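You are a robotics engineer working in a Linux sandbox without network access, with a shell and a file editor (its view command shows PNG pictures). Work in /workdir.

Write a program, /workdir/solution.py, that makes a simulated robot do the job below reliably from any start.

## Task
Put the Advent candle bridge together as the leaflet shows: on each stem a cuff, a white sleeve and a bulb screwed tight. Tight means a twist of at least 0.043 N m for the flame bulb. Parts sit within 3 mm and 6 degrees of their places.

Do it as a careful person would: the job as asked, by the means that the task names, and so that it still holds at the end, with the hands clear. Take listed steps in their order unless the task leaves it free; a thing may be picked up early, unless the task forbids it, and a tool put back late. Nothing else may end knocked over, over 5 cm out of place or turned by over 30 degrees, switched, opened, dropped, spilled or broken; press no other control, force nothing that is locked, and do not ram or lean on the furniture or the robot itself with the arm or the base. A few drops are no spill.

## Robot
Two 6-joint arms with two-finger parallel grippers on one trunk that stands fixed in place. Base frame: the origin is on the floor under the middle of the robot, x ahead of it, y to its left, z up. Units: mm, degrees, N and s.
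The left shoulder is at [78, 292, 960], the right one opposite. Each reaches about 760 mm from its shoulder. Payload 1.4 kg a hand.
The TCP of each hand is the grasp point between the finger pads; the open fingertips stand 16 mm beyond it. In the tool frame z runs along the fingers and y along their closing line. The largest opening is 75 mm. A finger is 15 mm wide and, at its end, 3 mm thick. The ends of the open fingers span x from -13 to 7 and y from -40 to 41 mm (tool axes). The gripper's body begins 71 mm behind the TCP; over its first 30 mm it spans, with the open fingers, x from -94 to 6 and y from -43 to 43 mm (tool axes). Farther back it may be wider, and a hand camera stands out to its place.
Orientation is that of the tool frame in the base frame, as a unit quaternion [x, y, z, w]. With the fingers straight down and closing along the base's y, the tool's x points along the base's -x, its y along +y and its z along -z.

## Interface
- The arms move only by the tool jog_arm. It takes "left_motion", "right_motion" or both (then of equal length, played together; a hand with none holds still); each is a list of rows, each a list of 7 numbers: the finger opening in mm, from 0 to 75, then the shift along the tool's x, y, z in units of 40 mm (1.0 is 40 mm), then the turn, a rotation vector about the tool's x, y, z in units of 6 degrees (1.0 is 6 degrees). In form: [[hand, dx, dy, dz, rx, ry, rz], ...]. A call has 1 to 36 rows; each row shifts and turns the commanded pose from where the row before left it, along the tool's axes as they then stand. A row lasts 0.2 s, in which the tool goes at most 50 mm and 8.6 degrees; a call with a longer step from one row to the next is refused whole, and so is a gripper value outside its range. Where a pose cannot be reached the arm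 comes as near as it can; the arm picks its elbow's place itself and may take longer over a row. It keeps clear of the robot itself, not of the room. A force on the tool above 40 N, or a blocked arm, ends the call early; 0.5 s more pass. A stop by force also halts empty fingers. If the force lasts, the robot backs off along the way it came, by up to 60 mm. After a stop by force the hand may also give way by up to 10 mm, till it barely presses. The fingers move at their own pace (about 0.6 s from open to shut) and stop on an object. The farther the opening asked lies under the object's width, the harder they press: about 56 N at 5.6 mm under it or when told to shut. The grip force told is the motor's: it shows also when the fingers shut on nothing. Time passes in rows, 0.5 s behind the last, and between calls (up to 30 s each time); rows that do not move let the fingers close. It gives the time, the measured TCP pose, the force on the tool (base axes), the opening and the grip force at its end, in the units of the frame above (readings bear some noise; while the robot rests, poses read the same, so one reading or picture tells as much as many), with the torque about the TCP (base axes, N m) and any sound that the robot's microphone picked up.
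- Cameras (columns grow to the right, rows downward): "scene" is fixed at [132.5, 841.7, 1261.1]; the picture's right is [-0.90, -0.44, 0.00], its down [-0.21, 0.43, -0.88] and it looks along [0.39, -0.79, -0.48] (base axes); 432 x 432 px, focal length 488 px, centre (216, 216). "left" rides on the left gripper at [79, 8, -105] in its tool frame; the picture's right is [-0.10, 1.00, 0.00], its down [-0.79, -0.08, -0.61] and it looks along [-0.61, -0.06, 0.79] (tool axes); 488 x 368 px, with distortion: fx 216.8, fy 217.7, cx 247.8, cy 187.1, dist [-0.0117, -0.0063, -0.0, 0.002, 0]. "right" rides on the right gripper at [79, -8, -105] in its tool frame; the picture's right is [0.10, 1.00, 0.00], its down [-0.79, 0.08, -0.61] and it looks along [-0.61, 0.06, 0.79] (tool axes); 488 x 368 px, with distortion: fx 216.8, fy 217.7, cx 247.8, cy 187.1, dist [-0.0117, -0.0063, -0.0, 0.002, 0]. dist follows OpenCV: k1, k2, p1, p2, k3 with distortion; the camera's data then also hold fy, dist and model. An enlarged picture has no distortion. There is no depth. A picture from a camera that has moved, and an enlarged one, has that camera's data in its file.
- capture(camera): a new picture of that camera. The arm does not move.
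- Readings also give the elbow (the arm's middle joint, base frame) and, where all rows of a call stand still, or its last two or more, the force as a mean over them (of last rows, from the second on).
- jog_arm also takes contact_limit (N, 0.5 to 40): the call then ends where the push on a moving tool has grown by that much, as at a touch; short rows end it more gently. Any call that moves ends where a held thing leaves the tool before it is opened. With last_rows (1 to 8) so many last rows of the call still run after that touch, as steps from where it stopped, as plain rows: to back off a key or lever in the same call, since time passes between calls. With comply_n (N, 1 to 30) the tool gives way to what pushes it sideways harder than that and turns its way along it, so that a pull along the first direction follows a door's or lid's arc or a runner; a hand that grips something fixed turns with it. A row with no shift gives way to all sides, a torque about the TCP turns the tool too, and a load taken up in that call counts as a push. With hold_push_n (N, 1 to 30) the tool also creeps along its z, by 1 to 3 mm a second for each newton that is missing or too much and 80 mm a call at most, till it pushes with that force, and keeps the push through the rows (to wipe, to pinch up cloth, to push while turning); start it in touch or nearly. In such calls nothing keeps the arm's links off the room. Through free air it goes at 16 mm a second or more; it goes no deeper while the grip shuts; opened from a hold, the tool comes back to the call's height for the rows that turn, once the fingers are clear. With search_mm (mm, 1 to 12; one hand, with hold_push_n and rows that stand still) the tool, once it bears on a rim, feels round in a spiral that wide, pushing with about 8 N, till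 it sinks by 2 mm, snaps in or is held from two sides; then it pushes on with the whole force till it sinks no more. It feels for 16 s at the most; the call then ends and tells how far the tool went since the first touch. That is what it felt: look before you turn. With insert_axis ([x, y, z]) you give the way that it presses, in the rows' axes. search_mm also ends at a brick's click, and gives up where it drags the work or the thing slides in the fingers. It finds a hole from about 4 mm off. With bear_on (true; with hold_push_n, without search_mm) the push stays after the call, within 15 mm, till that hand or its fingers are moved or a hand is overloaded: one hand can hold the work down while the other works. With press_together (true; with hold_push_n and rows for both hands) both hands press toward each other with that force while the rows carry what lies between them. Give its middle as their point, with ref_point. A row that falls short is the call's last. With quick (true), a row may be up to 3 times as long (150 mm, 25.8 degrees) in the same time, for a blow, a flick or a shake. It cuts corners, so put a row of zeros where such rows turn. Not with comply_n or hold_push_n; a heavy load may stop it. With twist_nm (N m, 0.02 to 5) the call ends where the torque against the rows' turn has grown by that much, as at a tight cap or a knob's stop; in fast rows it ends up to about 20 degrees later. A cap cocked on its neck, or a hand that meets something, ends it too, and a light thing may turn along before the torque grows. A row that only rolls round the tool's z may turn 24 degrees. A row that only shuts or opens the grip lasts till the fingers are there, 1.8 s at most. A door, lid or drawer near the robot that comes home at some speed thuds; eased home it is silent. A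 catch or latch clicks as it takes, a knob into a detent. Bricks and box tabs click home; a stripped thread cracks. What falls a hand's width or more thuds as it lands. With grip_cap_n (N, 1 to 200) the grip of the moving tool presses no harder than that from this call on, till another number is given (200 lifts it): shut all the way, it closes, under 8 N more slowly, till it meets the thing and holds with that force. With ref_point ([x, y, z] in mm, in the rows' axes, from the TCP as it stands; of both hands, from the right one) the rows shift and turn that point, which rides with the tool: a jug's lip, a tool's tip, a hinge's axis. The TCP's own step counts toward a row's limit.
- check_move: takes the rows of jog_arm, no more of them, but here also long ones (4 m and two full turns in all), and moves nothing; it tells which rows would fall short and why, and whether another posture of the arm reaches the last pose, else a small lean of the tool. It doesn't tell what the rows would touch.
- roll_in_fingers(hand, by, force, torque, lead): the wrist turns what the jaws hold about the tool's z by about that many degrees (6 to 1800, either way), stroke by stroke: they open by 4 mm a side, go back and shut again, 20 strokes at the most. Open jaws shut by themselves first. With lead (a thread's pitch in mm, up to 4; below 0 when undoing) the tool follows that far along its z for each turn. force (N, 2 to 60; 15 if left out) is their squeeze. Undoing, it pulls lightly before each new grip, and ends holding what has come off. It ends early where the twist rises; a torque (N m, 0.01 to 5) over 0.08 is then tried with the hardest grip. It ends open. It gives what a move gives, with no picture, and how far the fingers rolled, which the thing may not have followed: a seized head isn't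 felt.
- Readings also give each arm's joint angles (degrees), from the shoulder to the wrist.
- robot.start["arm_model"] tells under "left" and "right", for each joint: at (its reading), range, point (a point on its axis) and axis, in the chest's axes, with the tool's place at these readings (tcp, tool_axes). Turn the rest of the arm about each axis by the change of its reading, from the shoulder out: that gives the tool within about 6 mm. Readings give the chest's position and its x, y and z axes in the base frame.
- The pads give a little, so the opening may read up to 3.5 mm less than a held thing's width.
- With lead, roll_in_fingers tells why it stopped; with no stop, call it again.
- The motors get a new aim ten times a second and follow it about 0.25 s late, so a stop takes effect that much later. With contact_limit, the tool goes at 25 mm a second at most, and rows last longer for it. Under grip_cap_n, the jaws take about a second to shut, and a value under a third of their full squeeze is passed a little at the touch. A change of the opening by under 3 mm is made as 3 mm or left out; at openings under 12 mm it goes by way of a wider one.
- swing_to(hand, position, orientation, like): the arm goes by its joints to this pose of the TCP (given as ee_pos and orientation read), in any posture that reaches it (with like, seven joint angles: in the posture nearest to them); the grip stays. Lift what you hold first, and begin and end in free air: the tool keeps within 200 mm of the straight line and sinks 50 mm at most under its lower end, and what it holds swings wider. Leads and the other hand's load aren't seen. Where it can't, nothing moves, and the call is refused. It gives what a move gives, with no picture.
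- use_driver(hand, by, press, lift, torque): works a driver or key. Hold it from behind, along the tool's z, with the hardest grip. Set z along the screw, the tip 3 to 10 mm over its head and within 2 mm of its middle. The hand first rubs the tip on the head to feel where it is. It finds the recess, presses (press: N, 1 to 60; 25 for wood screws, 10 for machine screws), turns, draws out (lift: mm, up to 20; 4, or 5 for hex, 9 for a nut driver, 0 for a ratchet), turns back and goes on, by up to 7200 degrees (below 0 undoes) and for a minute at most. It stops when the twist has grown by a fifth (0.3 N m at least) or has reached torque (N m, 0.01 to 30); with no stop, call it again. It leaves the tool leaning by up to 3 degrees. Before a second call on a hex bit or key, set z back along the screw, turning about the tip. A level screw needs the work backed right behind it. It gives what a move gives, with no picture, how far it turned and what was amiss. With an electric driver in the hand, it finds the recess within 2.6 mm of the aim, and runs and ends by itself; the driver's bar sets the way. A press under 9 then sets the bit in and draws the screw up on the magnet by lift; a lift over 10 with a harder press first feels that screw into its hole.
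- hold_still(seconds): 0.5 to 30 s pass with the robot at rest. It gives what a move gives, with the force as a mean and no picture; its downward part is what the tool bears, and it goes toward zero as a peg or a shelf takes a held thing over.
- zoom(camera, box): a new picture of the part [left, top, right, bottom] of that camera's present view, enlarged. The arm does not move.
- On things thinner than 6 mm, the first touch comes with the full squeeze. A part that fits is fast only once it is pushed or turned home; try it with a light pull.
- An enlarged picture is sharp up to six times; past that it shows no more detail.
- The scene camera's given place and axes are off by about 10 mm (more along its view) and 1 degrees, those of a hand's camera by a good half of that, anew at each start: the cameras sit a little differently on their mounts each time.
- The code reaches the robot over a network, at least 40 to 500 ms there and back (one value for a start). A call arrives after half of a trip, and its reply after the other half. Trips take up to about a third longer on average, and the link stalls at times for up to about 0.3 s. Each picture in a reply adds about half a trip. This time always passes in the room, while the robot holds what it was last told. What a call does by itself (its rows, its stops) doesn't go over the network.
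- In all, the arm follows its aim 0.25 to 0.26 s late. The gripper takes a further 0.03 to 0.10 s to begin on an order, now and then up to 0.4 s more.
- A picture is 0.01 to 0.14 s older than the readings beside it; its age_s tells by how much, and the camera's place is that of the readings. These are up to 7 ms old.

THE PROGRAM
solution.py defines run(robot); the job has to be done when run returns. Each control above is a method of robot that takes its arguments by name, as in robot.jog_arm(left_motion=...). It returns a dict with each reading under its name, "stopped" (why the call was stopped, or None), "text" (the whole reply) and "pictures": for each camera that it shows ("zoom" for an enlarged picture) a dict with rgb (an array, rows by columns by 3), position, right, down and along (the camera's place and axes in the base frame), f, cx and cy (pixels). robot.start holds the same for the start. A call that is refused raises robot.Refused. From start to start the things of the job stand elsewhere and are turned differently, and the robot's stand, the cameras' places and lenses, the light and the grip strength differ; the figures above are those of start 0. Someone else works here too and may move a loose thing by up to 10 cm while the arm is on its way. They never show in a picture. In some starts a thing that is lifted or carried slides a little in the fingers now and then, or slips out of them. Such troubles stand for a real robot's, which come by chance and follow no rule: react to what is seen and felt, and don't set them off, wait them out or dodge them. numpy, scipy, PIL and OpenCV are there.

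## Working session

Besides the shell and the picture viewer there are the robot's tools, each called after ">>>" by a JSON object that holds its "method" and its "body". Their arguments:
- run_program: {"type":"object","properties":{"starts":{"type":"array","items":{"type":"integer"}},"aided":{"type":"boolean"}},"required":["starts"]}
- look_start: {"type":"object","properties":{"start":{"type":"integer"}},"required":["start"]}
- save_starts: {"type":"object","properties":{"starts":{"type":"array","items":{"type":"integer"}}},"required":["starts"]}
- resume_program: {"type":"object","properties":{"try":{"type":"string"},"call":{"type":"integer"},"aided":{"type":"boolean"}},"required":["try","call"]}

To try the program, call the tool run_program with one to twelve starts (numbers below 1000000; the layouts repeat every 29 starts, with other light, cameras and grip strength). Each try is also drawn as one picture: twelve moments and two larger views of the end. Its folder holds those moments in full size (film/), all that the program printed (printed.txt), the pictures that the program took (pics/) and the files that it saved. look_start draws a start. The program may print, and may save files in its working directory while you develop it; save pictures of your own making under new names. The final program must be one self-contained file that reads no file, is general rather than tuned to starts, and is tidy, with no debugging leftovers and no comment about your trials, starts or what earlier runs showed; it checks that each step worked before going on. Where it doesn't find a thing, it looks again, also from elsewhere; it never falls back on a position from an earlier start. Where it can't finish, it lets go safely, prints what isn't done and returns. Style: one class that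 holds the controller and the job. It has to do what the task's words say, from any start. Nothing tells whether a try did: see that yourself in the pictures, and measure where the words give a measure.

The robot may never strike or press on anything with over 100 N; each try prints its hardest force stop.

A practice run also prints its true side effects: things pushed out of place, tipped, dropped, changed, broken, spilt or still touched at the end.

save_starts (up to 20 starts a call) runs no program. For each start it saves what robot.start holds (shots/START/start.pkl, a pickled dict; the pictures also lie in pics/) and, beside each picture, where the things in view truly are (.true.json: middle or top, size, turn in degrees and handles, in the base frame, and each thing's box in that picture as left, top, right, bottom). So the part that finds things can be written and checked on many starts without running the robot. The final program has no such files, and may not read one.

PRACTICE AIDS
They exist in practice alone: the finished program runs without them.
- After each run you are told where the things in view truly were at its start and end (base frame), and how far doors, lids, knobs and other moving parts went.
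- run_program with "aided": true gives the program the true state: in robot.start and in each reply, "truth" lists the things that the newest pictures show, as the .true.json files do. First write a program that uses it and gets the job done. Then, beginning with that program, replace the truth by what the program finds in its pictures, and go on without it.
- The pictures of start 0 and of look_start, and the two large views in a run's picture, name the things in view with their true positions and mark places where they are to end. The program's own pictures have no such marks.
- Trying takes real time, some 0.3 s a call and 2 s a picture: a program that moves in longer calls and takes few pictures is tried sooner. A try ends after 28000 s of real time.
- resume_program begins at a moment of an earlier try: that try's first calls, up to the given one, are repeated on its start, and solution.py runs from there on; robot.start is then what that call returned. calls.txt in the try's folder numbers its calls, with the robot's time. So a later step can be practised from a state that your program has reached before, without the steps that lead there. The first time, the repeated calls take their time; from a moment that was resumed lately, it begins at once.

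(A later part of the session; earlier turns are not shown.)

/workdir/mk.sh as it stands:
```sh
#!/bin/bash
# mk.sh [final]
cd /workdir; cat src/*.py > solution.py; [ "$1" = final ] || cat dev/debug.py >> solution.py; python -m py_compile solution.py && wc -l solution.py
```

```bash
cd /workdir && grep -h "TWISTS" runs/026*/log.txt | cut -d' ' -f4- | cut -c1-130; grep -h -B1 TWISTS runs/026*/log.txt | grep SEEN | awk '{print $6,$8}' | tr '\n' ';'
```

```text
TWISTS [0.06, 0.03, 0.02, 0.05, 0.04, 0.01, 0.02, 0.18, 0.16] True
TWISTS [0.07, 0.07, 0.04, 0.04, 0.09, 0.01, 0.01, 0.08, 0.05, 0.08, 0.17, 0.17] True
TWISTS [0.04, 0.04, 0.08, 0.04, 0.06, -0.01, 0.05, 0.2, 0.21] True
TWISTS [0.02, 0.06, 0.07, 0.02, 0.05, 0.03, 0.06, 0.07, 0.14, 0.17] True
TWISTS [0.0, 0.02, 0.05, 0.02, -0.02, 0.03, 0.04, 0.2, 0.21] True
TWISTS [0.03, -0.02, 0.04, 0.04, 0.0, 0.06, 0.01, 0.24, 0.11] True
TWISTS [0.03, 0.01, 0.06, 0.06, 0.05, 0.01, 0.04, 0.22, 0.15] True
TWISTS [0.02, 0.03, 0.05, 0.03, 0.0, 0.02, 0.07, 0.22, 0.16] True
TWISTS [0.06, 0.02, 0.02, 0.04, 0.03, 0.04, 0.03, 0.29, 0.17] True
TWISTS [0.05, 0.02, 0.0, 0.06, 0.02, 0.02, 0.03, 0.24, 0.17, 0.18] True
TWISTS [0.03, 0.02, 0.04, 0.03, 0.01, 0.03, 0.02, 0.19, 0.15] True
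TWISTS [0.01, 0.05, 0.0, 0.02, 0.01, 0.01, 0.04, 0.04, 0.07, 0.11] True
TWISTS [0.02, 0.07, 0.06, 0.07, 0.0, 0.04, 0.01, 0.16, 0.17] True
TWISTS [0.05, 0.06, 0.03, 0.05, 0.03, 0.03, 0.01, 0.01, 0.02, 0.12, 0.13, 0.15] True
TWISTS [-0.01, 0.05, 0.01, 0.04, 0.05, 0.03, 0.02, 0.02, 0.14, 0.17, 0.09] True
TWISTS [0.04, 0.04, 0.02, 0.01, 0.01, 0.03, 0.09, 0.16, 0.23] True
TWISTS [0.06, 0.04, 0.03, 0.05, 0.07, 0.0, 0.03, 0.14, 0.16] True
TWISTS [-0.03, 0.04, 0.07, 0.02, 0.03, 0.03, 0.01, 0.13, 0.12] True
TWISTS [0.03, 0.06, 0.02, 0.03, 0.03, 0.0, 0.01, 0.11, 0.16] True
TWISTS [0.02, 0.01, 0.0, 0.01, 0.0, 0.03, 0.01, 0.09, 0.11] True
TWISTS [0.04, 0.03, 0.07, 0.04, 0.01, 0.05, 0.06, 0.13, 0.09] True
TWISTS [0.05, 0.02, 0.01, 0.02, 0.05, 0.01, -0.02, 0.03, 0.06, 0.14, 0.19] True
TWISTS [0.04, -0.01, 0.06, 0.03, 0.04, 0.03, 0.05, 0.2, 0.27] True
TWISTS [0.02, 0.01, 0.09, 0.03, -0.02, 0.03, 0.04, 0.03, 0.26, 0.24] True
TWISTS [0.03, 0.05, 0.02, 0.0, 0.01, 0.02, 0.03, 0.06, 0.08, 0.24, 0.21] True
TWISTS [0.06, 0.02, 0.01, 0.05, 0.02, -0.01, 0.07, 0.17, 0.17] True
TWISTS [0.02, -0.03, 0.06, 0.01, 0.03, -0.01, 0.04, 0.16, 0.17] True
TWISTS [0.04, 0.03, 0.03, 0.03, 0.01, 0.02, 0.04, 0.15, 0.17] True
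TWISTS [0.01, 0.03, 0.02, 0.02, 0.03, 0.03, 0.01, 0.15, 0.15, 0.09] True
TWISTS [0.03, 0.05, 0.02, 0.02, 0.04, 0.01, 0.0, 0.04, 0.1, 0.3, 0.3] True
TWISTS [0.07, 0.07, 0.01, 0.03, 0.04, 0.04, 0.01, 0.13, 0.24] True
TWISTS [0.03, 0.04, -0.01, 0.02, 0.02, 0.06, 0.0, 0.14, 0.18] True
TWISTS [-0.01, 0.02, 0.03, 0.01, 0.07, 0.01, 0.0, 0.29, 0.29] True
TWISTS [0.02, -0.01, 0.02, 0.02, 0.09, 0.03, 0.0, 0.17, 0.17] True
TWISTS [0.04, -0.01, 0.01, -0.01, -0.01, 0.03, -0.01, 0.21, 0.13] True
TWISTS [0.0, 0.04, 0.0, 0.02, 0.04, 0.01, 0.06, 0.1, 0.13] True
TWISTS [0.04, 0.05, 0.07, 0.01, 0.04, 0.04, 0.03, 0.23, 0.18] True
TWISTS [0.04, 0.03, 0.02, 0.03, 0.03, -0.02, 0.02, 0.1, 0.12] True
TWISTS [0.01, 0.04, 0.05, 0.03, 0.01, 0.01, 0.06, 0.04, 0.18, 0.14] True
TWISTS [0.06, 0.03, 0.05, 0.03, 0.02, 0.05, 0.01, 0.03, 0.11, 0.09, 0.25] True
TWISTS [0.06, 0.02, 0.03, 0.04, 0.05, 0.02, 0.02, 0.14, 0.13] True
TWISTS [0.03, 0.02, 0.03, 0.0, 0.02, 0.02, 0.0, 0.09, 0.13] True
TWISTS [0.02, 0.02, 0.02, 0.01, 0.05, 0.01, 0.01, 0.17, 0.14, 0.1] True
TWISTS [0.05, 0.03, 0.06, 0.05, 0.05, 0.06, 0.01, 0.2, 0.18] True
TWISTS [0.04, 0.09, 0.04, 0.04, 0.07, 0.04, 0.04, 0.05, 0.17, 0.16] True
TWISTS [0.02, 0.05, 0.02, 0.02, 0.01, 0.03, 0.02, 0.15, 0.14] True
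TWISTS [0.02, 0.08, 0.04, 0.0, 0.06, 0.01, 0.05, 0.15, 0.2] True
TWISTS [0.11, 0.04, 0.05, 0.07, 0.04, 0.04, 0.07, 0.21, 0.2] True
TWISTS [0.05, 0.06, 0.07, 0.07, 0.0, 0.03, 0.02, 0.06, 0.2] True
TWISTS [0.05, 0.03, 0.04, 0.03, 0.01, 0.03, 0.07, 0.02, 0.13, 0.1] True
TWISTS [-0.02, 0.04, 0.01, 0.02, 0.01, 0.03, 0.04, 0.1, 0.22] True
TWISTS [0.06, 0.01, 0.04, 0.05, 0.03, 0.01, 0.04, 0.16, 0.12] True
TWISTS [0.04, 0.0, 0.02, 0.02, 0.01, 0.02, 0.03, 0.2, 0.17] True
TWISTS [0.04, 0.04, 0.03, 0.0, 0.01, 0.04, 0.02, 0.19, 0.15] True
TWISTS [0.06, 0.02, 0.01, 0.04, 0.05, 0.05, 0.02, 0.17, 0.17] True
TWISTS [0.05, 0.05, 0.03, 0.07, 0.08, 0.06, 0.04, 0.2, 0.17] True
TWISTS [0.01, 0.06, 0.05, 0.05, -0.01, 0.06, 0.02, 0.22, 0.23] True
TWISTS [0.07, 0.03, 0.01, 0.03, 0.07, 0.04, 0.02, 0.3, 0.34] True
TWISTS [0.05, 0.04, 0.05, 0.01, 0.02, 0.01, 0.03, 0.13, 0.17] True
TWISTS [0.03, 0.02, 0.01, 0.06, 0.02, 0.0, 0.03, 0.19, 0.29] True
2.12 18.0;2.09 17.4;2.02 19.9;2.36 18.3;2.18 17.0;1.72 17.2;1.71 16.8;2.32 19.5;2.15 19.5;1.86 17.4;2.01 19.0;1.52 17.5;2.12 18.3;1.45 17.9;1.73 17.9;1.70 16.7;1.71 19.1;1.55 20.0;1.64 17.1;1.68 17.9;1.71 19.4;2.02 18.5;1.89 18.5;1.94 17.4;1.84 17.5;1.95 18.6;2.18 17.5;2.32 19.6;1.59 17.4;1.69 17.3;1.79 18.4;1.67 19.6;1.67 16.7;2.29 20.0;1.86 16.7;1.71 18.5;2.24 17.8;1.89 18.2;1.77 17.3;1.87 17.7;1.48 19.1;1.91 17.7;1.37 17.2;2.19 17.4;1.73 17.3;1.84 17.0;2.13 17.4;2.26 17.6;1.99 16.8;1.75 17.4;2.00 17.1;1.81 17.3;2.02 19.8;2.07 18.1;2.08 19.6;1.96 16.2;1.68 17.5;1.67 16.5;1.75 17.3;1.50 19.9;
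```

```bash
cd /workdir && grep -h SOUND runs/026*/log.txt | cut -d' ' -f2- | sort | uniq -c; grep -h "TIGHT ROUTE" runs/026*/log.txt | head; ./mk.sh
```

```text
1977 solution.py
```

>>> {"method": "run_program", "body": {"starts": [23,24,25,27,28,58,60,65,68,76,84,59], "aided": true}}

```text
start 23: the program ran to its end; ended at 2076 s after 898 calls; force stops 0; side effects: none; picture: runs/027_start23/film.png
truly, at the start (base frame, mm): stepped candle base middle [531.0, -15.0, 817.0], turned 94.0 degrees; candle cuff middle [544.0, 404.0, 755.0], turned -38.0 degrees; candle sleeve middle [582.0, 322.0, 783.0], turned -48.0 degrees; candle cuff middle [608.0, 257.0, 752.0], turned 27.0 degrees; candle sleeve middle [420.0, 251.0, 783.0], turned -111.0 degrees; candle cuff middle [400.0, 190.0, 752.0], turned -9.0 degrees; candle sleeve middle [509.0, 345.0, 783.0], turned 66.0 degrees; candle cuff middle [362.0, -244.0, 755.0], turned 34.0 degrees; candle sleeve middle [356.0, -309.0, 783.0], turned -175.0 degrees; candle cuff middle [516.0, -418.0, 755.0], turned -114.0 degrees; candle sleeve middle [596.0, -326.0, 783.0], turned -30.0 degrees; flame bulb middle [505.0, 297.0, 755.0], turned 134.0 degrees; flame bulb middle [342.0, 266.0, 755.0], turned -76.0 degrees; flame bulb middle [354.0, 221.0, 755.0], turned 10.0 degrees; flame bulb middle [615.0, -236.0, 755.0], turned 75.0 degrees; flame bulb middle [431.0, -265.0, 755.0], turned 111.0 degrees
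truly, at the end (base frame, mm): stepped candle base middle [420.0, -33.0, 817.0], turned 124.0 degrees; candle cuff middle [420.0, -33.0, 817.0], turned -139.0 degrees; candle sleeve middle [420.0, -32.0, 859.0], turned -113.0 degrees; candle cuff middle [386.0, 19.0, 797.0], turned -80.0 degrees; candle sleeve middle [351.0, 71.0, 819.0], turned -117.0 degrees; candle cuff middle [351.0, 70.0, 777.0], turned -7.0 degrees; candle sleeve middle [386.0, 19.0, 839.0], turned -25.0 degrees; candle cuff middle [454.0, -84.0, 797.0], turned 102.0 degrees; candle sleeve middle [489.0, -135.0, 819.0], turned -177.0 degrees; candle cuff middle [488.0, -136.0, 777.0], turned -72.0 degrees; candle sleeve middle [455.0, -84.0, 839.0], turned -1.0 degrees; flame bulb middle [385.0, 19.0, 892.0], turned -97.0 degrees; flame bulb middle [489.0, -136.0, 872.0], turned -126.0 degrees; flame bulb middle [351.0, 71.0, 872.0], turned 137.0 degrees; flame bulb middle [420.0, -33.0, 912.0], turned -127.0 degrees; flame bulb middle [454.0, -84.0, 892.0], turned -143.0 degrees
139 no green cuff is in sight and within reach
ALL SEATED
calls 898 mishaps 1 wall 2461 cpu 143

start 24: the program ran to its end; ended at 2024 s after 884 calls; force stops 1, the hardest at 40 N; side effects: none; picture: runs/027_start24/film.png
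truly, at the start (base frame, mm): stepped candle base middle [410.0, 104.0, 817.0], turned 151.0 degrees; candle cuff middle [273.0, 467.0, 753.0], turned -94.0 degrees; candle sleeve middle [382.0, 402.0, 783.0], turned -130.0 degrees; candle cuff middle [320.0, 364.0, 755.0], turned -89.0 degrees; candle sleeve middle [550.0, 434.0, 783.0], turned -12.0 degrees; candle cuff middle [295.0, 295.0, 755.0], turned 34.0 degrees; candle sleeve middle [571.0, 302.0, 775.0], turned 26.0 degrees; candle cuff middle [352.0, -163.0, 755.0], turned -146.0 degrees; candle sleeve middle [502.0, -314.0, 783.0], turned 8.0 degrees; candle cuff middle [281.0, -296.0, 755.0], turned 21.0 degrees; candle sleeve middle [357.0, -418.0, 751.0], turned -4.0 degrees; flame bulb middle [467.0, 446.0, 755.0], turned 77.0 degrees; flame bulb middle [513.0, 497.0, 749.0], turned 166.0 degrees; flame bulb middle [418.0, 245.0, 748.0], turned -83.0 degrees; flame bulb middle [337.0, -272.0, 755.0], turned 119.0 degrees; flame bulb middle [315.0, -221.0, 755.0], turned -125.0 degrees
truly, at the end (base frame, mm): stepped candle base middle [398.0, 26.0, 817.0], turned 111.0 degrees; candle cuff middle [354.0, 142.0, 777.0], turned 13.0 degrees; candle sleeve middle [354.0, 142.0, 819.0], turned 140.0 degrees; candle cuff middle [420.0, -32.0, 797.0], turned -169.0 degrees; candle sleeve middle [376.0, 84.0, 839.0], turned -78.0 degrees; candle cuff middle [398.0, 26.0, 817.0], turned -32.0 degrees; candle sleeve middle [420.0, -32.0, 839.0], turned -1.0 degrees; candle cuff middle [376.0, 83.0, 797.0], turned -96.0 degrees; candle sleeve middle [442.0, -90.0, 819.0], turned 32.0 degrees; candle cuff middle [442.0, -90.0, 777.0], turned -130.0 degrees; candle sleeve middle [398.0, 26.0, 859.0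], turned 68.0 degrees; flame bulb middle [376.0, 84.0, 892.0], turned -85.0 degrees; flame bulb middle [442.0, -90.0, 872.0], turned -6.0 degrees; flame bulb middle [420.0, -32.0, 892.0], turned -31.0 degrees; flame bulb middle [398.0, 26.0, 912.0], turned -151.0 degrees; flame bulb middle [354.0, 142.0, 872.0], turned -87.0 degrees
509 the bulb is not on its stem
552 stopped in row 19 (left hand): the force on the tool passed its limit at 40 N (the readings are from after the stop); the commanded pose is now the measured one
ALL SEATED
calls 884 mishaps 2 wall 2464 cpu 179

start 25: the program ran to its end; ended at 1820 s after 831 calls; force stops 0; side effects: none; picture: runs/027_start25/film.png
truly, at the start (base frame, mm): stepped candle base middle [517.0, 45.0, 817.0], turned -55.0 degrees; candle cuff middle [622.0, 352.0, 752.0], turned 20.0 degrees; candle sleeve middle [599.0, 477.0, 775.0], turned -38.0 degrees; candle cuff middle [542.0, 265.0, 755.0], turned -78.0 degrees; candle sleeve middle [365.0, 242.0, 775.0], turned 159.0 degrees; candle cuff middle [375.0, 291.0, 755.0], turned -90.0 degrees; candle sleeve middle [481.0, 478.0, 775.0], turned -178.0 degrees; candle cuff middle [331.0, -333.0, 755.0], turned -104.0 degrees; candle sleeve middle [453.0, -164.0, 783.0], turned 50.0 degrees; candle cuff middle [422.0, -372.0, 753.0], turned 157.0 degrees; candle sleeve middle [656.0, -302.0, 751.0], turned 90.0 degrees; flame bulb middle [415.0, 440.0, 755.0], turned -126.0 degrees; flame bulb middle [393.0, 363.0, 755.0], turned -81.0 degrees; flame bulb middle [397.0, 332.0, 755.0], turned -33.0 degrees; flame bulb middle [495.0, -299.0, 755.0], turned 128.0 degrees; flame bulb middle [517.0, -177.0, 755.0], turned 173.0 degrees
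truly, at the end (base frame, mm): stepped candle base middle [421.0, 22.0, 817.0], turned -115.0 degrees; candle cuff middle [474.0, 134.0, 777.0], turned -43.0 degrees; candle sleeve middle [421.0, 22.0, 859.0], turned -109.0 degrees; candle cuff middle [448.0, 78.0, 797.0], turned -174.0 degrees; candle sleeve middle [448.0, 78.0, 839.0], turned 92.0 degrees; candle cuff middle [421.0, 21.0, 817.0], turned -84.0 degrees; candle sleeve middle [475.0, 134.0, 819.0], turned 151.0 degrees; candle cuff middle [395.0, -34.0, 797.0], turned -45.0 degrees; candle sleeve middle [368.0, -90.0, 819.0], turned 57.0 degrees; candle cuff middle [368.0, -90.0, 777.0], turned -126.0 degrees; candle sleeve middle [395.0, -34.0, 839.0], turned -117.0 degrees; flame bulb middle [475.0, 134.0, 872.0], turned 161.0 degrees; flame bulb middle [448.0, 78.0, 892.0], turned -121.0 degrees; flame bulb middle [368.0, -90.0, 872.0], turned -161.0 degrees; flame bulb middle [421.0, 22.0, 912.0], turned -164.0 degrees; flame bulb middle [395.0, -34.0, 892.0], turned -131.0 degrees
ALL SEATED
calls 831 mishaps 0 wall 2234 cpu 141

start 27: the program ran to its end; ended at 1879 s after 895 calls; force stops 0; side effects: none; picture: runs/027_start27/film.png
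truly, at the start (base frame, mm): stepped candle base middle [460.0, 37.0, 817.0], turned -46.0 degrees; candle cuff middle [324.0, 351.0, 753.0], turned 136.0 degrees; candle sleeve middle [564.0, 212.0, 783.0], turned 18.0 degrees; candle cuff middle [565.0, 399.0, 755.0], turned 138.0 degrees; candle sleeve middle [351.0, 409.0, 783.0], turned 163.0 degrees; candle cuff middle [397.0, 307.0, 755.0], turned 173.0 degrees; candle sleeve middle [650.0, 254.0, 751.0], turned 90.0 degrees; candle cuff middle [439.0, -244.0, 755.0], turned -179.0 degrees; candle sleeve middle [648.0, -257.0, 751.0], turned 95.0 degrees; candle cuff middle [617.0, -324.0, 753.0], turned 53.0 degrees; candle sleeve middle [403.0, -319.0, 783.0], turned -71.0 degrees; flame bulb middle [510.0, 278.0, 755.0], turned 170.0 degrees; flame bulb middle [411.0, 436.0, 748.0], turned 112.0 degrees; flame bulb middle [297.0, 224.0, 747.0], turned 118.0 degrees; flame bulb middle [613.0, -413.0, 747.0], turned 151.0 degrees; flame bulb middle [518.0, -327.0, 755.0], turned 34.0 degrees
truly, at the end (base frame, mm): stepped candle base middle [417.0, -6.0, 817.0], turned -74.0 degrees; candle cuff middle [416.0, -6.0, 817.0], turned 15.0 degrees; candle sleeve middle [400.0, 54.0, 839.0], turned -8.0 degrees; candle cuff middle [400.0, 54.0, 797.0], turned -60.0 degrees; candle sleeve middle [383.0, 113.0, 819.0], turned 27.0 degrees; candle cuff middle [450.0, -125.0, 777.0], turned 121.0 degrees; candle sleeve middle [417.0, -5.0, 859.0], turned 135.0 degrees; candle cuff middle [434.0, -65.0, 797.0], turned 150.0 degrees; candle sleeve middle [433.0, -66.0, 839.0], turned 59.0 degrees; candle cuff middle [384.0, 113.0, 777.0], turned 97.0 degrees; candle sleeve middle [450.0, -125.0, 819.0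], turned -7.0 degrees; flame bulb middle [450.0, -125.0, 872.0], turned -173.0 degrees; flame bulb middle [433.0, -66.0, 892.0], turned 156.0 degrees; flame bulb middle [384.0, 114.0, 872.0], turned 98.0 degrees; flame bulb middle [417.0, -6.0, 912.0], turned 21.0 degrees; flame bulb middle [400.0, 54.0, 892.0], turned -147.0 degrees
ALL SEATED
calls 895 mishaps 0 wall 2432 cpu 150

start 28: the program ran to its end; ended at 2519 s after 992 calls; force stops 0; side effects: none; picture: runs/027_start28/film.png
truly, at the start (base frame, mm): stepped candle base middle [530.0, 10.0, 817.0], turned 9.0 degrees; candle cuff middle [667.0, 365.0, 752.0], turned -112.0 degrees; candle sleeve middle [580.0, 391.0, 783.0], turned 10.0 degrees; candle cuff middle [369.0, 359.0, 752.0], turned 125.0 degrees; candle sleeve middle [546.0, 206.0, 751.0], turned 0.0 degrees; candle cuff middle [412.0, 429.0, 755.0], turned 18.0 degrees; candle sleeve middle [582.0, 456.0, 783.0], turned 137.0 degrees; candle cuff middle [396.0, -278.0, 755.0], turned -17.0 degrees; candle sleeve middle [639.0, -333.0, 783.0], turned 61.0 degrees; candle cuff middle [547.0, -229.0, 755.0], turned -121.0 degrees; candle sleeve middle [547.0, -295.0, 783.0], turned 33.0 degrees; flame bulb middle [439.0, 369.0, 755.0], turned -128.0 degrees; flame bulb middle [552.0, 320.0, 755.0], turned -4.0 degrees; flame bulb middle [359.0, 261.0, 748.0], turned -157.0 degrees; flame bulb middle [606.0, -343.0, 755.0], turned 30.0 degrees; flame bulb middle [489.0, -366.0, 755.0], turned -137.0 degrees
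truly, at the end (base frame, mm): stepped candle base middle [423.0, 24.0, 817.0], turned -70.0 degrees; candle cuff middle [382.0, 140.0, 777.0], turned -87.0 degrees; candle sleeve middle [382.0, 140.0, 819.0], turned -117.0 degrees; candle cuff middle [402.0, 82.0, 797.0], turned -158.0 degrees; candle sleeve middle [444.0, -35.0, 839.0], turned -160.0 degrees; candle cuff middle [423.0, 24.0, 817.0], turned -4.0 degrees; candle sleeve middle [403.0, 82.0, 839.0], turned 53.0 degrees; candle cuff middle [444.0, -35.0, 797.0], turned 18.0 degrees; candle sleeve middle [423.0, 23.0, 859.0], turned 129.0 degrees; candle cuff middle [465.0, -93.0, 777.0], turned 178.0 degrees; candle sleeve middle [465.0, -93.0, 819.0], turned 31.0 degrees; flame bulb middle [444.0, -35.0, 892.0], turned 71.0 degrees; flame bulb middle [465.0, -93.0, 872.0], turned -124.0 degrees; flame bulb middle [423.0, 24.0, 912.0], turned -71.0 degrees; flame bulb middle [402.0, 82.0, 892.0], turned -100.0 degrees; flame bulb middle [381.0, 140.0, 872.0], turned -121.0 degrees
446 the bulb is not on its stem
778 the bulb is not on its stem
ALL SEATED
calls 992 mishaps 2 wall 2842 cpu 179

start 58: the program ran to its end; ended at 2149 s after 976 calls; force stops 0; side effects: none; picture: runs/027_start58/film.png
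truly, at the start (base frame, mm): stepped candle base middle [470.0, 3.0, 817.0], turned 171.0 degrees; candle cuff middle [430.0, 439.0, 755.0], turned 78.0 degrees; candle sleeve middle [623.0, 431.0, 775.0], turned 33.0 degrees; candle cuff middle [560.0, 360.0, 755.0], turned 99.0 degrees; candle sleeve middle [407.0, 284.0, 783.0], turned -78.0 degrees; candle cuff middle [329.0, 262.0, 754.0], turned 114.0 degrees; candle sleeve middle [452.0, 322.0, 783.0], turned -46.0 degrees; candle cuff middle [543.0, -184.0, 755.0], turned -106.0 degrees; candle sleeve middle [329.0, -376.0, 775.0], turned -4.0 degrees; candle cuff middle [553.0, -379.0, 753.0], turned 7.0 degrees; candle sleeve middle [622.0, -249.0, 783.0], turned 76.0 degrees; flame bulb middle [509.0, 478.0, 748.0], turned 80.0 degrees; flame bulb middle [579.0, 240.0, 747.0], turned 93.0 degrees; flame bulb middle [306.0, 312.0, 748.0], turned -129.0 degrees; flame bulb middle [601.0, -145.0, 747.0], turned 126.0 degrees; flame bulb middle [415.0, -272.0, 755.0], turned 8.0 degrees
truly, at the end (base frame, mm): stepped candle base middle [413.0, 26.0, 817.0], turned 100.0 degrees; candle cuff middle [413.0, 25.0, 817.0], turned 162.0 degrees; candle sleeve middle [413.0, 26.0, 859.0], turned -37.0 degrees; candle cuff middle [423.0, -35.0, 797.0], turned 46.0 degrees; candle sleeve middle [403.0, 87.0, 839.0], turned -133.0 degrees; candle cuff middle [434.0, -96.0, 777.0], turned 157.0 degrees; candle sleeve middle [392.0, 148.0, 819.0], turned -68.0 degrees; candle cuff middle [403.0, 87.0, 797.0], turned -29.0 degrees; candle sleeve middle [434.0, -97.0, 819.0], turned 127.0 degrees; candle cuff middle [392.0, 148.0, 777.0], turned 119.0 degrees; candle sleeve middle [423.0, -35.0, 839.0], turned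 78.0 degrees; flame bulb middle [413.0, 26.0, 912.0], turned 169.0 degrees; flame bulb middle [423.0, -35.0, 892.0], turned -120.0 degrees; flame bulb middle [434.0, -96.0, 872.0], turned -79.0 degrees; flame bulb middle [403.0, 87.0, 892.0], turned -140.0 degrees; flame bulb middle [392.0, 148.0, 872.0], turned -108.0 degrees
778 the bulb does not go onto its stem
880 no bulb is in sight and within reach
ALL SEATED
calls 976 mishaps 2 wall 2742 cpu 169

start 60: the program ran to its end; ended at 2045 s after 974 calls; force stops 0; side effects: none; picture: runs/027_start60/film.png
truly, at the start (base frame, mm): stepped candle base middle [488.0, 85.0, 817.0], turned 63.0 degrees; candle cuff middle [394.0, 364.0, 755.0], turned 74.0 degrees; candle sleeve middle [537.0, 388.0, 783.0], turned 173.0 degrees; candle cuff middle [318.0, 403.0, 752.0], turned -26.0 degrees; candle sleeve middle [623.0, 504.0, 775.0], turned -113.0 degrees; candle cuff middle [512.0, 523.0, 753.0], turned -46.0 degrees; candle sleeve middle [504.0, 439.0, 783.0], turned 27.0 degrees; candle cuff middle [560.0, -178.0, 755.0], turned 28.0 degrees; candle sleeve middle [397.0, -225.0, 783.0], turned -84.0 degrees; candle cuff middle [562.0, -331.0, 753.0], turned 176.0 degrees; candle sleeve middle [518.0, -299.0, 783.0], turned 161.0 degrees; flame bulb middle [389.0, 456.0, 755.0], turned -22.0 degrees; flame bulb middle [580.0, 438.0, 755.0], turned 151.0 degrees; flame bulb middle [571.0, 286.0, 748.0], turned -133.0 degrees; flame bulb middle [406.0, -185.0, 755.0], turned -1.0 degrees; flame bulb middle [356.0, -331.0, 749.0], turned -36.0 degrees
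truly, at the end (base frame, mm): stepped candle base middle [486.0, 84.0, 817.0], turned 63.0 degrees; candle cuff middle [543.0, 194.0, 777.0], turned -54.0 degrees; candle sleeve middle [543.0, 195.0, 819.0], turned 118.0 degrees; candle cuff middle [458.0, 29.0, 797.0], turned -163.0 degrees; candle sleeve middle [515.0, 139.0, 839.0], turned -171.0 degrees; candle cuff middle [430.0, -26.0, 777.0], turned -149.0 degrees; candle sleeve middle [458.0, 29.0, 839.0], turned -105.0 degrees; candle cuff middle [514.0, 140.0, 797.0], turned 124.0 degrees; candle sleeve middle [430.0, -26.0, 819.0], turned -96.0 degrees; candle cuff middle [487.0, 84.0, 817.0], turned -95.0 degrees; candle sleeve middle [487.0, 84.0, 859.0], turned 163.0 degrees; flame bulb middle [543.0, 195.0, 872.0], turned -175.0 degrees; flame bulb middle [486.0, 84.0, 912.0], turned 157.0 degrees; flame bulb middle [515.0, 140.0, 892.0], turned 97.0 degrees; flame bulb middle [458.0, 29.0, 892.0], turned -142.0 degrees; flame bulb middle [430.0, -26.0, 872.0], turned -163.0 degrees
770 the bulb does not go onto its stem
ALL SEATED
calls 974 mishaps 1 wall 2552 cpu 154

start 65: the program ran to its end; ended at 1144 s after 452 calls; force stops 0; side effects: advent candle3 is still touched; advent candle3 does not stay where it was left; picture: runs/027_start65/film.png
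truly, at the start (base frame, mm): stepped candle base middle [481.0, -255.0, 817.0], turned 23.0 degrees; candle cuff middle [398.0, 118.0, 755.0], turned 97.0 degrees; candle sleeve middle [294.0, 47.0, 751.0], turned -89.0 degrees; candle cuff middle [510.0, 227.0, 752.0], turned 8.0 degrees; candle sleeve middle [348.0, 116.0, 783.0], turned -62.0 degrees; candle cuff middle [388.0, -8.0, 752.0], turned -112.0 degrees; candle sleeve middle [598.0, 128.0, 783.0], turned 87.0 degrees; candle cuff middle [539.0, -604.0, 755.0], turned -39.0 degrees; candle sleeve middle [473.0, -410.0, 783.0], turned -178.0 degrees; candle cuff middle [318.0, -486.0, 752.0], turned 83.0 degrees; candle sleeve middle [555.0, -402.0, 783.0], turned -9.0 degrees; flame bulb middle [575.0, 208.0, 756.0], turned -59.0 degrees; flame bulb middle [636.0, 87.0, 747.0], turned 34.0 degrees; flame bulb middle [330.0, 173.0, 755.0], turned 155.0 degrees; flame bulb middle [304.0, -424.0, 748.0], turned 166.0 degrees; flame bulb middle [530.0, -491.0, 755.0], turned 40.0 degrees
truly, at the end (base frame, mm): stepped candle base middle [442.0, -196.0, 817.0], turned 73.0 degrees; candle cuff middle [442.0, -196.0, 817.0], turned 88.0 degrees; candle sleeve middle [460.0, -136.0, 839.0], turned -87.0 degrees; candle sleeve middle [424.0, -255.0, 839.0], turned -129.0 degrees; candle cuff middle [405.0, -314.0, 777.0], turned 105.0 degrees; candle sleeve middle [589.0, 134.0, 1052.0], turned 90.0 degrees; candle cuff middle [423.0, -255.0, 797.0], turned 36.0 degrees; candle sleeve middle [406.0, -314.0, 819.0], turned -167.0 degrees; candle sleeve middle [479.0, -77.0, 819.0], turned 30.0 degrees; flame bulb middle [575.0, 208.0, 756.0], turned -59.0 degrees; flame bulb middle [636.0, 87.0,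 747.0], turned 34.0 degrees; flame bulb middle [330.0, 173.0, 755.0], turned 155.0 degrees; flame bulb middle [304.0, -424.0, 748.0], turned 166.0 degrees; flame bulb middle [530.0, -491.0, 755.0], turned 40.0 degrees; second candle board middle [467.0, -493.0, 752.0], turned -96.0 degrees; first candle board middle [470.0, 110.0, 752.0], turned -90.0 degrees
401 there is no room to set a part down
402 there is no room to set a part down
403 there is no room to set a part down
404 there is no room to set a part down
405 there is no room to set a part down
410 Not done: the sleeve on stem 3
420 Not done: the bulb on stem 1
430 Not done: the bulb on stem 5
440 Not done: the bulb on stem 2
449 Not done: the bulb on stem 4
449 Not done: the bulb on stem 3
AMISS [('white', 2), ('bulb', 0), ('bulb', 1), ('bulb', 2), ('bulb', 3), ('bulb', 4)]
calls 452 mishaps 60 wall 1344 cpu 321

start 68: the program ran to its end; ended at 2153 s after 1037 calls; force stops 0; side effects: none; picture: runs/027_start68/film.png
truly, at the start (base frame, mm): stepped candle base middle [525.0, -8.0, 817.0], turned 173.0 degrees; candle cuff middle [538.0, 470.0, 752.0], turned 120.0 degrees; candle sleeve middle [411.0, 444.0, 783.0], turned -138.0 degrees; candle cuff middle [608.0, 262.0, 755.0], turned 71.0 degrees; candle sleeve middle [568.0, 355.0, 783.0], turned 152.0 degrees; candle cuff middle [380.0, 277.0, 754.0], turned 119.0 degrees; candle sleeve middle [335.0, 406.0, 751.0], turned 82.0 degrees; candle cuff middle [383.0, -179.0, 755.0], turned 129.0 degrees; candle sleeve middle [512.0, -279.0, 783.0], turned -168.0 degrees; candle cuff middle [500.0, -189.0, 755.0], turned 41.0 degrees; candle sleeve middle [621.0, -204.0, 783.0], turned -32.0 degrees; flame bulb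 middle [422.0, 386.0, 755.0], turned -117.0 degrees; flame bulb middle [601.0, 421.0, 755.0], turned -50.0 degrees; flame bulb middle [464.0, -309.0, 755.0], turned 38.0 degrees; flame bulb middle [567.0, -344.0, 755.0], turned -24.0 degrees; second candle board middle [506.0, -280.0, 752.0], turned -99.0 degrees
truly, at the end (base frame, mm): stepped candle base middle [417.0, 58.0, 817.0], turned -107.0 degrees; candle cuff middle [380.0, -60.0, 777.0], turned 24.0 degrees; candle sleeve middle [454.0, 177.0, 819.0], turned -178.0 degrees; candle cuff middle [435.0, 118.0, 797.0], turned 42.0 degrees; candle sleeve middle [398.0, -1.0, 839.0], turned 115.0 degrees; candle cuff middle [454.0, 176.0, 777.0], turned 143.0 degrees; candle sleeve middle [435.0, 118.0, 839.0], turned 48.0 degrees; candle cuff middle [399.0, 0.0, 797.0], turned 113.0 degrees; candle sleeve middle [379.0, -60.0, 819.0], turned -114.0 degrees; candle cuff middle [417.0, 59.0, 817.0], turned 45.0 degrees; candle sleeve middle [417.0, 59.0, 859.0], turned -2.0 degrees; flame bulb middle [454.0, 177.0, 872.0], turned 163.0 degrees; flame bulb middle [380.0, -60.0, 872.0], turned -139.0 degrees; flame bulb middle [417.0, 58.0, 912.0], turned -141.0 degrees; flame bulb middle [398.0, -1.0, 892.0], turned -173.0 degrees; flame bulb middle [435.0, 117.0, 892.0], turned -83.0 degrees
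227 stopped in row 4 (left hand): the held thing left the tool; the commanded pose is now the measured one
796 the bulb does not go onto its stem
910 the fingers missed the bulb
ALL SEATED
calls 1037 mishaps 3 wall 2640 cpu 181

start 76: the program ran to its end; ended at 1709 s after 838 calls; force stops 0; side effects: none; picture: runs/027_start76/film.png
truly, at the start (base frame, mm): stepped candle base middle [527.0, 71.0, 817.0], turned 39.0 degrees; candle cuff middle [426.0, 389.0, 755.0], turned 55.0 degrees; candle sleeve middle [367.0, 409.0, 775.0], turned 180.0 degrees; candle cuff middle [570.0, 365.0, 755.0], turned 124.0 degrees; candle sleeve middle [585.0, 448.0, 783.0], turned 49.0 degrees; candle cuff middle [533.0, 476.0, 752.0], turned 1.0 degrees; candle sleeve middle [670.0, 476.0, 775.0], turned 126.0 degrees; candle cuff middle [486.0, -173.0, 755.0], turned 12.0 degrees; candle sleeve middle [672.0, -323.0, 775.0], turned 40.0 degrees; candle cuff middle [373.0, -372.0, 753.0], turned 49.0 degrees; candle sleeve middle [560.0, -312.0, 783.0], turned 95.0 degrees; flame bulb middle [498.0, 236.0, 748.0], turned -96.0 degrees; flame bulb middle [723.0, 318.0, 748.0], turned -34.0 degrees; flame bulb middle [686.0, 288.0, 749.0], turned -79.0 degrees; flame bulb middle [545.0, -398.0, 750.0], turned -163.0 degrees; flame bulb middle [499.0, -353.0, 755.0], turned -163.0 degrees
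truly, at the end (base frame, mm): stepped candle base middle [384.0, 31.0, 817.0], turned 89.0 degrees; candle cuff middle [385.0, 154.0, 777.0], turned 77.0 degrees; candle sleeve middle [385.0, 155.0, 819.0], turned 98.0 degrees; candle cuff middle [384.0, 92.0, 797.0], turned 20.0 degrees; candle sleeve middle [383.0, -31.0, 839.0], turned -17.0 degrees; candle cuff middle [383.0, 31.0, 817.0], turned -131.0 degrees; candle sleeve middle [383.0, 31.0, 859.0], turned 97.0 degrees; candle cuff middle [382.0, -31.0, 797.0], turned 84.0 degrees; candle sleeve middle [384.0, 93.0, 839.0], turned 98.0 degrees; candle cuff middle [382.0, -93.0, 777.0], turned -24.0 degrees; candle sleeve middle [382.0, -93.0, 819.0], turned 73.0 degrees; flame bulb middle [383.0, -31.0, 892.0], turned -179.0 degrees; flame bulb middle [384.0, 31.0, 912.0], turned -173.0 degrees; flame bulb middle [385.0, 155.0, 872.0], turned 69.0 degrees; flame bulb middle [384.0, 93.0, 892.0], turned -110.0 degrees; flame bulb middle [382.0, -93.0, 872.0], turned -55.0 degrees
ALL SEATED
calls 838 mishaps 0 wall 2125 cpu 113

start 84: the program ran to its end; ended at 2154 s after 947 calls; force stops 0; side effects: none; picture: runs/027_start84/film.png
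truly, at the start (base frame, mm): stepped candle base middle [504.0, -68.0, 817.0], turned 123.0 degrees; candle cuff middle [350.0, 338.0, 753.0], turned 137.0 degrees; candle sleeve middle [555.0, 232.0, 783.0], turned 166.0 degrees; candle cuff middle [435.0, 352.0, 755.0], turned 69.0 degrees; candle sleeve middle [489.0, 110.0, 751.0], turned 180.0 degrees; candle cuff middle [400.0, 188.0, 755.0], turned -90.0 degrees; candle sleeve middle [327.0, 147.0, 775.0], turned 23.0 degrees; candle cuff middle [610.0, -322.0, 752.0], turned 14.0 degrees; candle sleeve middle [411.0, -366.0, 783.0], turned -105.0 degrees; candle cuff middle [315.0, -471.0, 752.0], turned -151.0 degrees; candle sleeve middle [535.0, -440.0, 783.0], turned -115.0 degrees; flame bulb middle [624.0, 126.0, 748.0], turned -57.0 degrees; flame bulb middle [518.0, 321.0, 755.0], turned -136.0 degrees; flame bulb middle [316.0, 268.0, 748.0], turned -14.0 degrees; flame bulb middle [552.0, -242.0, 748.0], turned 73.0 degrees; flame bulb middle [583.0, -386.0, 755.0], turned -111.0 degrees
truly, at the end (base frame, mm): stepped candle base middle [409.0, -52.0, 817.0], turned 112.0 degrees; candle cuff middle [410.0, -52.0, 817.0], turned -28.0 degrees; candle sleeve middle [363.0, 63.0, 819.0], turned 136.0 degrees; candle cuff middle [432.0, -110.0, 797.0], turned 96.0 degrees; candle sleeve middle [409.0, -52.0, 859.0], turned 45.0 degrees; candle cuff middle [455.0, -167.0, 777.0], turned -82.0 degrees; candle sleeve middle [386.0, 6.0, 839.0], turned 19.0 degrees; candle cuff middle [387.0, 6.0, 797.0], turned 22.0 degrees; candle sleeve middle [455.0, -167.0, 819.0], turned -110.0 degrees; candle cuff middle [363.0, 63.0, 777.0], turned -4.0 degrees; candle sleeve middle [432.0, -109.0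, 839.0], turned -61.0 degrees; flame bulb middle [432.0, -109.0, 892.0], turned -80.0 degrees; flame bulb middle [455.0, -167.0, 872.0], turned -132.0 degrees; flame bulb middle [363.0, 63.0, 872.0], turned -150.0 degrees; flame bulb middle [409.0, -52.0, 912.0], turned -101.0 degrees; flame bulb middle [386.0, 6.0, 892.0], turned -112.0 degrees
ALL SEATED
calls 947 mishaps 0 wall 2585 cpu 165

start 59: the program ran to its end; ended at 1994 s after 925 calls; force stops 0; side effects: none; picture: runs/027_start59/film.png
truly, at the start (base frame, mm): stepped candle base middle [554.0, 59.0, 817.0], turned -89.0 degrees; candle cuff middle [668.0, 354.0, 752.0], turned -125.0 degrees; candle sleeve middle [428.0, 444.0, 783.0], turned 164.0 degrees; candle cuff middle [457.0, 386.0, 755.0], turned -124.0 degrees; candle sleeve middle [469.0, 456.0, 783.0], turned 77.0 degrees; candle cuff middle [367.0, 275.0, 752.0], turned 61.0 degrees; candle sleeve middle [620.0, 261.0, 783.0], turned 37.0 degrees; candle cuff middle [598.0, -168.0, 752.0], turned 172.0 degrees; candle sleeve middle [448.0, -162.0, 783.0], turned 64.0 degrees; candle cuff middle [398.0, -362.0, 753.0], turned 99.0 degrees; candle sleeve middle [419.0, -266.0, 783.0], turned 99.0 degrees; flame bulb middle [359.0, 385.0, 747.0], turned -36.0 degrees; flame bulb middle [550.0, 474.0, 747.0], turned -80.0 degrees; flame bulb middle [568.0, 368.0, 755.0], turned -79.0 degrees; flame bulb middle [609.0, -382.0, 755.0], turned -73.0 degrees; flame bulb middle [391.0, -181.0, 747.0], turned -8.0 degrees
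truly, at the end (base frame, mm): stepped candle base middle [450.0, 55.0, 817.0], turned -100.0 degrees; candle cuff middle [450.0, 56.0, 817.0], turned -124.0 degrees; candle sleeve middle [471.0, 178.0, 819.0], turned 120.0 degrees; candle cuff middle [439.0, -6.0, 797.0], turned -168.0 degrees; candle sleeve middle [461.0, 117.0, 839.0], turned 27.0 degrees; candle cuff middle [472.0, 177.0, 777.0], turned 145.0 degrees; candle sleeve middle [450.0, 56.0, 859.0], turned 10.0 degrees; candle cuff middle [461.0, 117.0, 797.0], turned 99.0 degrees; candle sleeve middle [439.0, -6.0, 839.0], turned 28.0 degrees; candle cuff middle [428.0, -67.0, 777.0], turned -33.0 degrees; candle sleeve middle [428.0, -67.0, 819.0], turned 102.0 degrees; flame bulb middle [472.0, 177.0, 872.0], turned 148.0 degrees; flame bulb middle [450.0, 55.0, 912.0], turned -110.0 degrees; flame bulb middle [439.0, -6.0, 892.0], turned -126.0 degrees; flame bulb middle [461.0, 116.0, 892.0], turned -164.0 degrees; flame bulb middle [428.0, -67.0, 872.0], turned -24.0 degrees
ALL SEATED
calls 925 mishaps 0 wall 2365 cpu 161
```

```bash
cd /workdir; f() { echo "--- $1"; awk -v a=$2 -v b=$3 '$1>=a && $1<=b' runs/027_start$1/log.txt | grep -v "stroke" | cut -c1-165; }; f 65 385 402; f 24 495 530 | grep -v "  look"; f 28 428 470 | grep -v "  look"; f 28 760 790| grep -v "  look"; f 68 215 245; f 68 895 925| grep -v "  look"; f 23 125 150
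```

```text
--- 65
387     look 1 0.83 687 stray [-0.2  0.1  0.4] base [ 437.3 -194.5   72.4]
387   SEEN white 3 merit 1.69 h -36.6 true [ -0.1   0.7 -36. ] t180
387   choose 2 1.7 left white [598.2 128.  783.6] slope 0 head -13 az -10 lean 49 open 35 
393     look 1 0.79 89 stray [0.3 0.3 0.3] base [ 437.3 -194.5   72.4]
394   choose 2 2.4 left white [596.1 127.2 783.6] slope 0 head 176 az -9 lean 49 open 35 
400     look 1 0.86 79 stray [ 0.1 -0.4  0.1] base [ 437.3 -194.5   72.4]
401     held 0.53 [14.2 -0.4 11.6] lean 47.3 side 0.5 taken [12.9 -0.5 14.1] 49.4 o 21.6
401 SET DOWN
401 !! Mishap: there is no room to set a part down
401 RECOVER
402   missing [0, 0, 0, 0] False
402 SET DOWN
402 !! Mishap: there is no room to set a part down
402 RECOVER
--- 24
498     held 0.46 [-9.9  0.6  5.5] lean 72.7 side 2.2 taken [-7.1 -0.2  5.7] 70.9 o 16.0
498   INSERT bulb lean 72 True tool [ 0.6  0.  -5.1] miss [1.6 0.9 1.4] across 1.8 along 1.5 true [ 0.5  2.  25. ] t3 Fz 1.2
502   SEEN bulb 4 merit 0.86 h 23.7 true [-100.5   74.  -108. ] t95
506   SEEN bulb 4 merit 0.58 h 21.7 true [-100.5   74.  -108. ] t95
509   SEEN bulb 4 merit 0.76 h 16.9 true [-100.5   74.  -108. ] t95
509 !! Mishap: the bulb is not on its stem
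509 RECOVER
517   SEEN bulb 4 merit 0.00 h 23.0 true [-100.5   74.  -108. ] t95
517   missing [0, 0, 0, 0] False
517   choose 4 2.1 left bulb [350.  -20.9 748.3] slope 97 head -132 az -132 lean -30 open 28 
524   choose 4 2.1 left bulb [350.1 -21.6 748.5] slope 93 head -132 az -132 lean -30 open 28 
--- 28
429     held 0.77 [-7.7 -0.3  7.4] lean 79.3 side 0.2 taken [-8.3 -0.6  7.2] 78.8 o 16.2
435     held 0.69 [-7.5  0.1  7.7] lean 77.4 side 2.8 taken [-8.3 -0.6  7.2] 78.8 o 16.0
435   INSERT bulb lean 77 True tool [-0.2 -1.2 -5.6] miss [ 0.  -1.5 -2.2] across 2.7 along 0.6 true [ 2.4 -3.5 25. ] t5 Fz 1.6
437 SOUND heard: thud
439   SEEN bulb 0 merit 0.74 h 16.3 true [  59.4   25.5 -108. ] t96
443   SEEN bulb 0 merit 0.51 h 16.6 true [  59.4   25.5 -108. ] t96
446   SEEN bulb 0 merit 0.58 h 16.4 true [  59.4   25.5 -108. ] t96
446 !! Mishap: the bulb is not on its stem
446 RECOVER
451   SEEN bulb 0 merit 0.64 h 16.0 true [  59.4   25.5 -108. ] t96
451   missing [0, 0, 0, 0] False
451   choose 0 1.8 right bulb [ 473.5 -368.2  756.4] slope 93 head -55 az -55 lean -14 open 28 
458   choose 0 2.0 right bulb [ 474.4 -367.4  756.5] slope 94 head -54 az -54 lean -15 open 28 
465     held 0.59 [-7.1  0.2  6.1] lean 79.9 side -0.1 taken [-7.   0.5  6.7] 79.2 o 16.0
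465 MOUNT bulb 0 right az 24.0 lean 79 cost 0.6
470     held 0.57 [-8.4 -0.2  5.9] lean 79.9 side 0.3 taken [-7.   0.5  6.7] 79.2 o 16.0
--- 28
763     held 0.58 [-4.3  1.5  7.1] lean 57.5 side 1.5 taken [-6.  -2.9  7. ] 56.4 o 15.8
768     held 0.55 [-6.2 -1.1  6.3] lean 55.3 side -1.6 taken [-6.  -2.9  7. ] 56.4 o 16.0
768   INSERT bulb lean 55 True tool [ 0.3 -1.  -3.5] miss [-0.9 -1.4  2.1] across 2.7 along -0.3 true [-0.2 -3.7 26. ] t4 Fz 0.4
772   SEEN bulb 3 merit 0.44 h 23.1 true [ 19.8 -58.7  -3. ] t0
775   SEEN bulb 3 merit 0.62 h 16.2 true [ 19.8 -58.7  -3. ] t0
778   SEEN bulb 3 merit 0.57 h 16.0 true [ 19.8 -58.7  -3. ] t0
778 !! Mishap: the bulb is not on its stem
778 RECOVER
783   SEEN bulb 3 merit 0.86 h 16.2 true [ 19.8 -58.7  -3. ] t0
783   missing [0, 0, 0, 0] False
783   choose 3 6.0 left bulb [441.6 171.  748.3] slope 93 head 144 az -255 lean -30 open 44 ASKEW
788   choose 3 6.1 left bulb [440.5 170.2 748.4] slope 93 head 144 az -255 lean -30 open 44 ASKEW
--- 68
218     look 1 0.79 169 stray [-0.5  0.1 -0. ] base [432.4  56.3  73.3]
219   choose 3 2.7 left gold [611.7 264.2 755.6] slope 0 head -24 az -29 lean 39 open 53 
225     unsettled [1.  0.7 2.4]
227 !! Mishap: stopped in row 4 (left hand): the held thing left the tool; the commanded pose is now the measured one
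227 RECOVER
231     look 1 0.86 353 stray [-0.7 -0.5 -0.2] base [432.7  55.6  73.1]
231   SEEN gold 3 merit 0.66 h -55.3 true [-18.1 -59.3 -58. ] t0
231   missing [0, 0, 0, 0] False
231   choose 3 3.7 left gold [610.2 264.5 755.6] slope 2 head -87 az -30 lean 29 open 53 
234     look 1 0.76 173 stray [-1.   0.3  0.2] base [432.6  56.   73.2]
235   choose 3 2.6 left gold [610.6 264.2 755.7] slope 0 head -10 az -29 lean 39 open 53 
241     unsettled [1.8 0.2 2.5]
244     look 1 0.74 155 stray [-1. -1.  0.] base [432.3  56.1  73.3]
245     held 0.73 [5.1 0.3 8.2] lean 40.6 side -0.1 taken [ 4.3 -1.1  9.3] 40.7 o 37.5
245 MOUNT gold 3 left az -60.0 lean 40 cost 0.3
--- 68
898   SEEN bulb 3 merit 1.54 h 20.1 true [-0.1 -0.3 17. ] t0
898   TWISTS [0.06, 0.04, 0.04, 0.03, 0.03, 0.02, -0.01, 0.22, 0.17] True
898   choose 2 14.2 left bulb [605.9 425.7 756. ] slope 100 head 36 az -3 lean 45 open 44 ASKEW
902   choose 2 14.4 left bulb [602.3 424.  756.5] slope 94 head 37 az -2 lean 45 open 44 ASKEW
909     unsettled [2.9 2.4 9. ]
910 !! Mishap: the fingers missed the bulb
910 RECOVER
912   missing [0, 0, 0, 0] False
912   choose 2 12.8 left bulb [602.3 424.  756.5] slope 94 head 37 az 37 lean 45 open 24 
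916   choose 2 11.8 left bulb [601.7 415.1 756.8] slope 102 head 6 az 6 lean 45 open 28 
920   choose 2 10.6 left bulb [599.4 416.  756.5] slope 95 head 0 az 0 lean 45 open 28 
--- 23
129   INSERT green lean 10 True tool [  1.5   1.1 -40.2]  true [  0.7  -0.2 -36. ] t0 Fz 1.0
133     look 1 0.88 468 stray [0.5 1.4 0.2] base [417.1 -34.1 -55.5]
133   SEEN green 4 merit 2.04 h -78.7 true [ -0.3  -0.2 -78. ] t0
133   choose 2 3.6 left green [542.7 405.4 754.9] slope 1 head -127 az 59 lean 29 open 53 
138     look 1 0.67 89 stray [-0.1  0.1  0.3] base [417.2 -34.1 -55.5]
139   choose 2 inf
139 !! Mishap: no green cuff is in sight and within reach
139 RECOVER
144     look 1 0.86 181 stray [ 0.1  0.4 -0.2] base [417.1 -34.1 -55.5]
144   SEEN green 2 merit 0.00 h -78.0 true [ -69.  102. -118.] t0
144   missing [0, 0, 0, 0] False
144   choose 2 1.5 left green [541.9 404.5 757.3] slope 9 head -133 az 59 lean 29 open 53 
147     look 1 0.67 93 stray [-0.5  0.1  0.5] base [417.2 -34.1 -55.5]
148   choose 2 2.3 left green [541.3 403.3 756.6] slope 5 head -110 az 60 lean 29 open 53 
```

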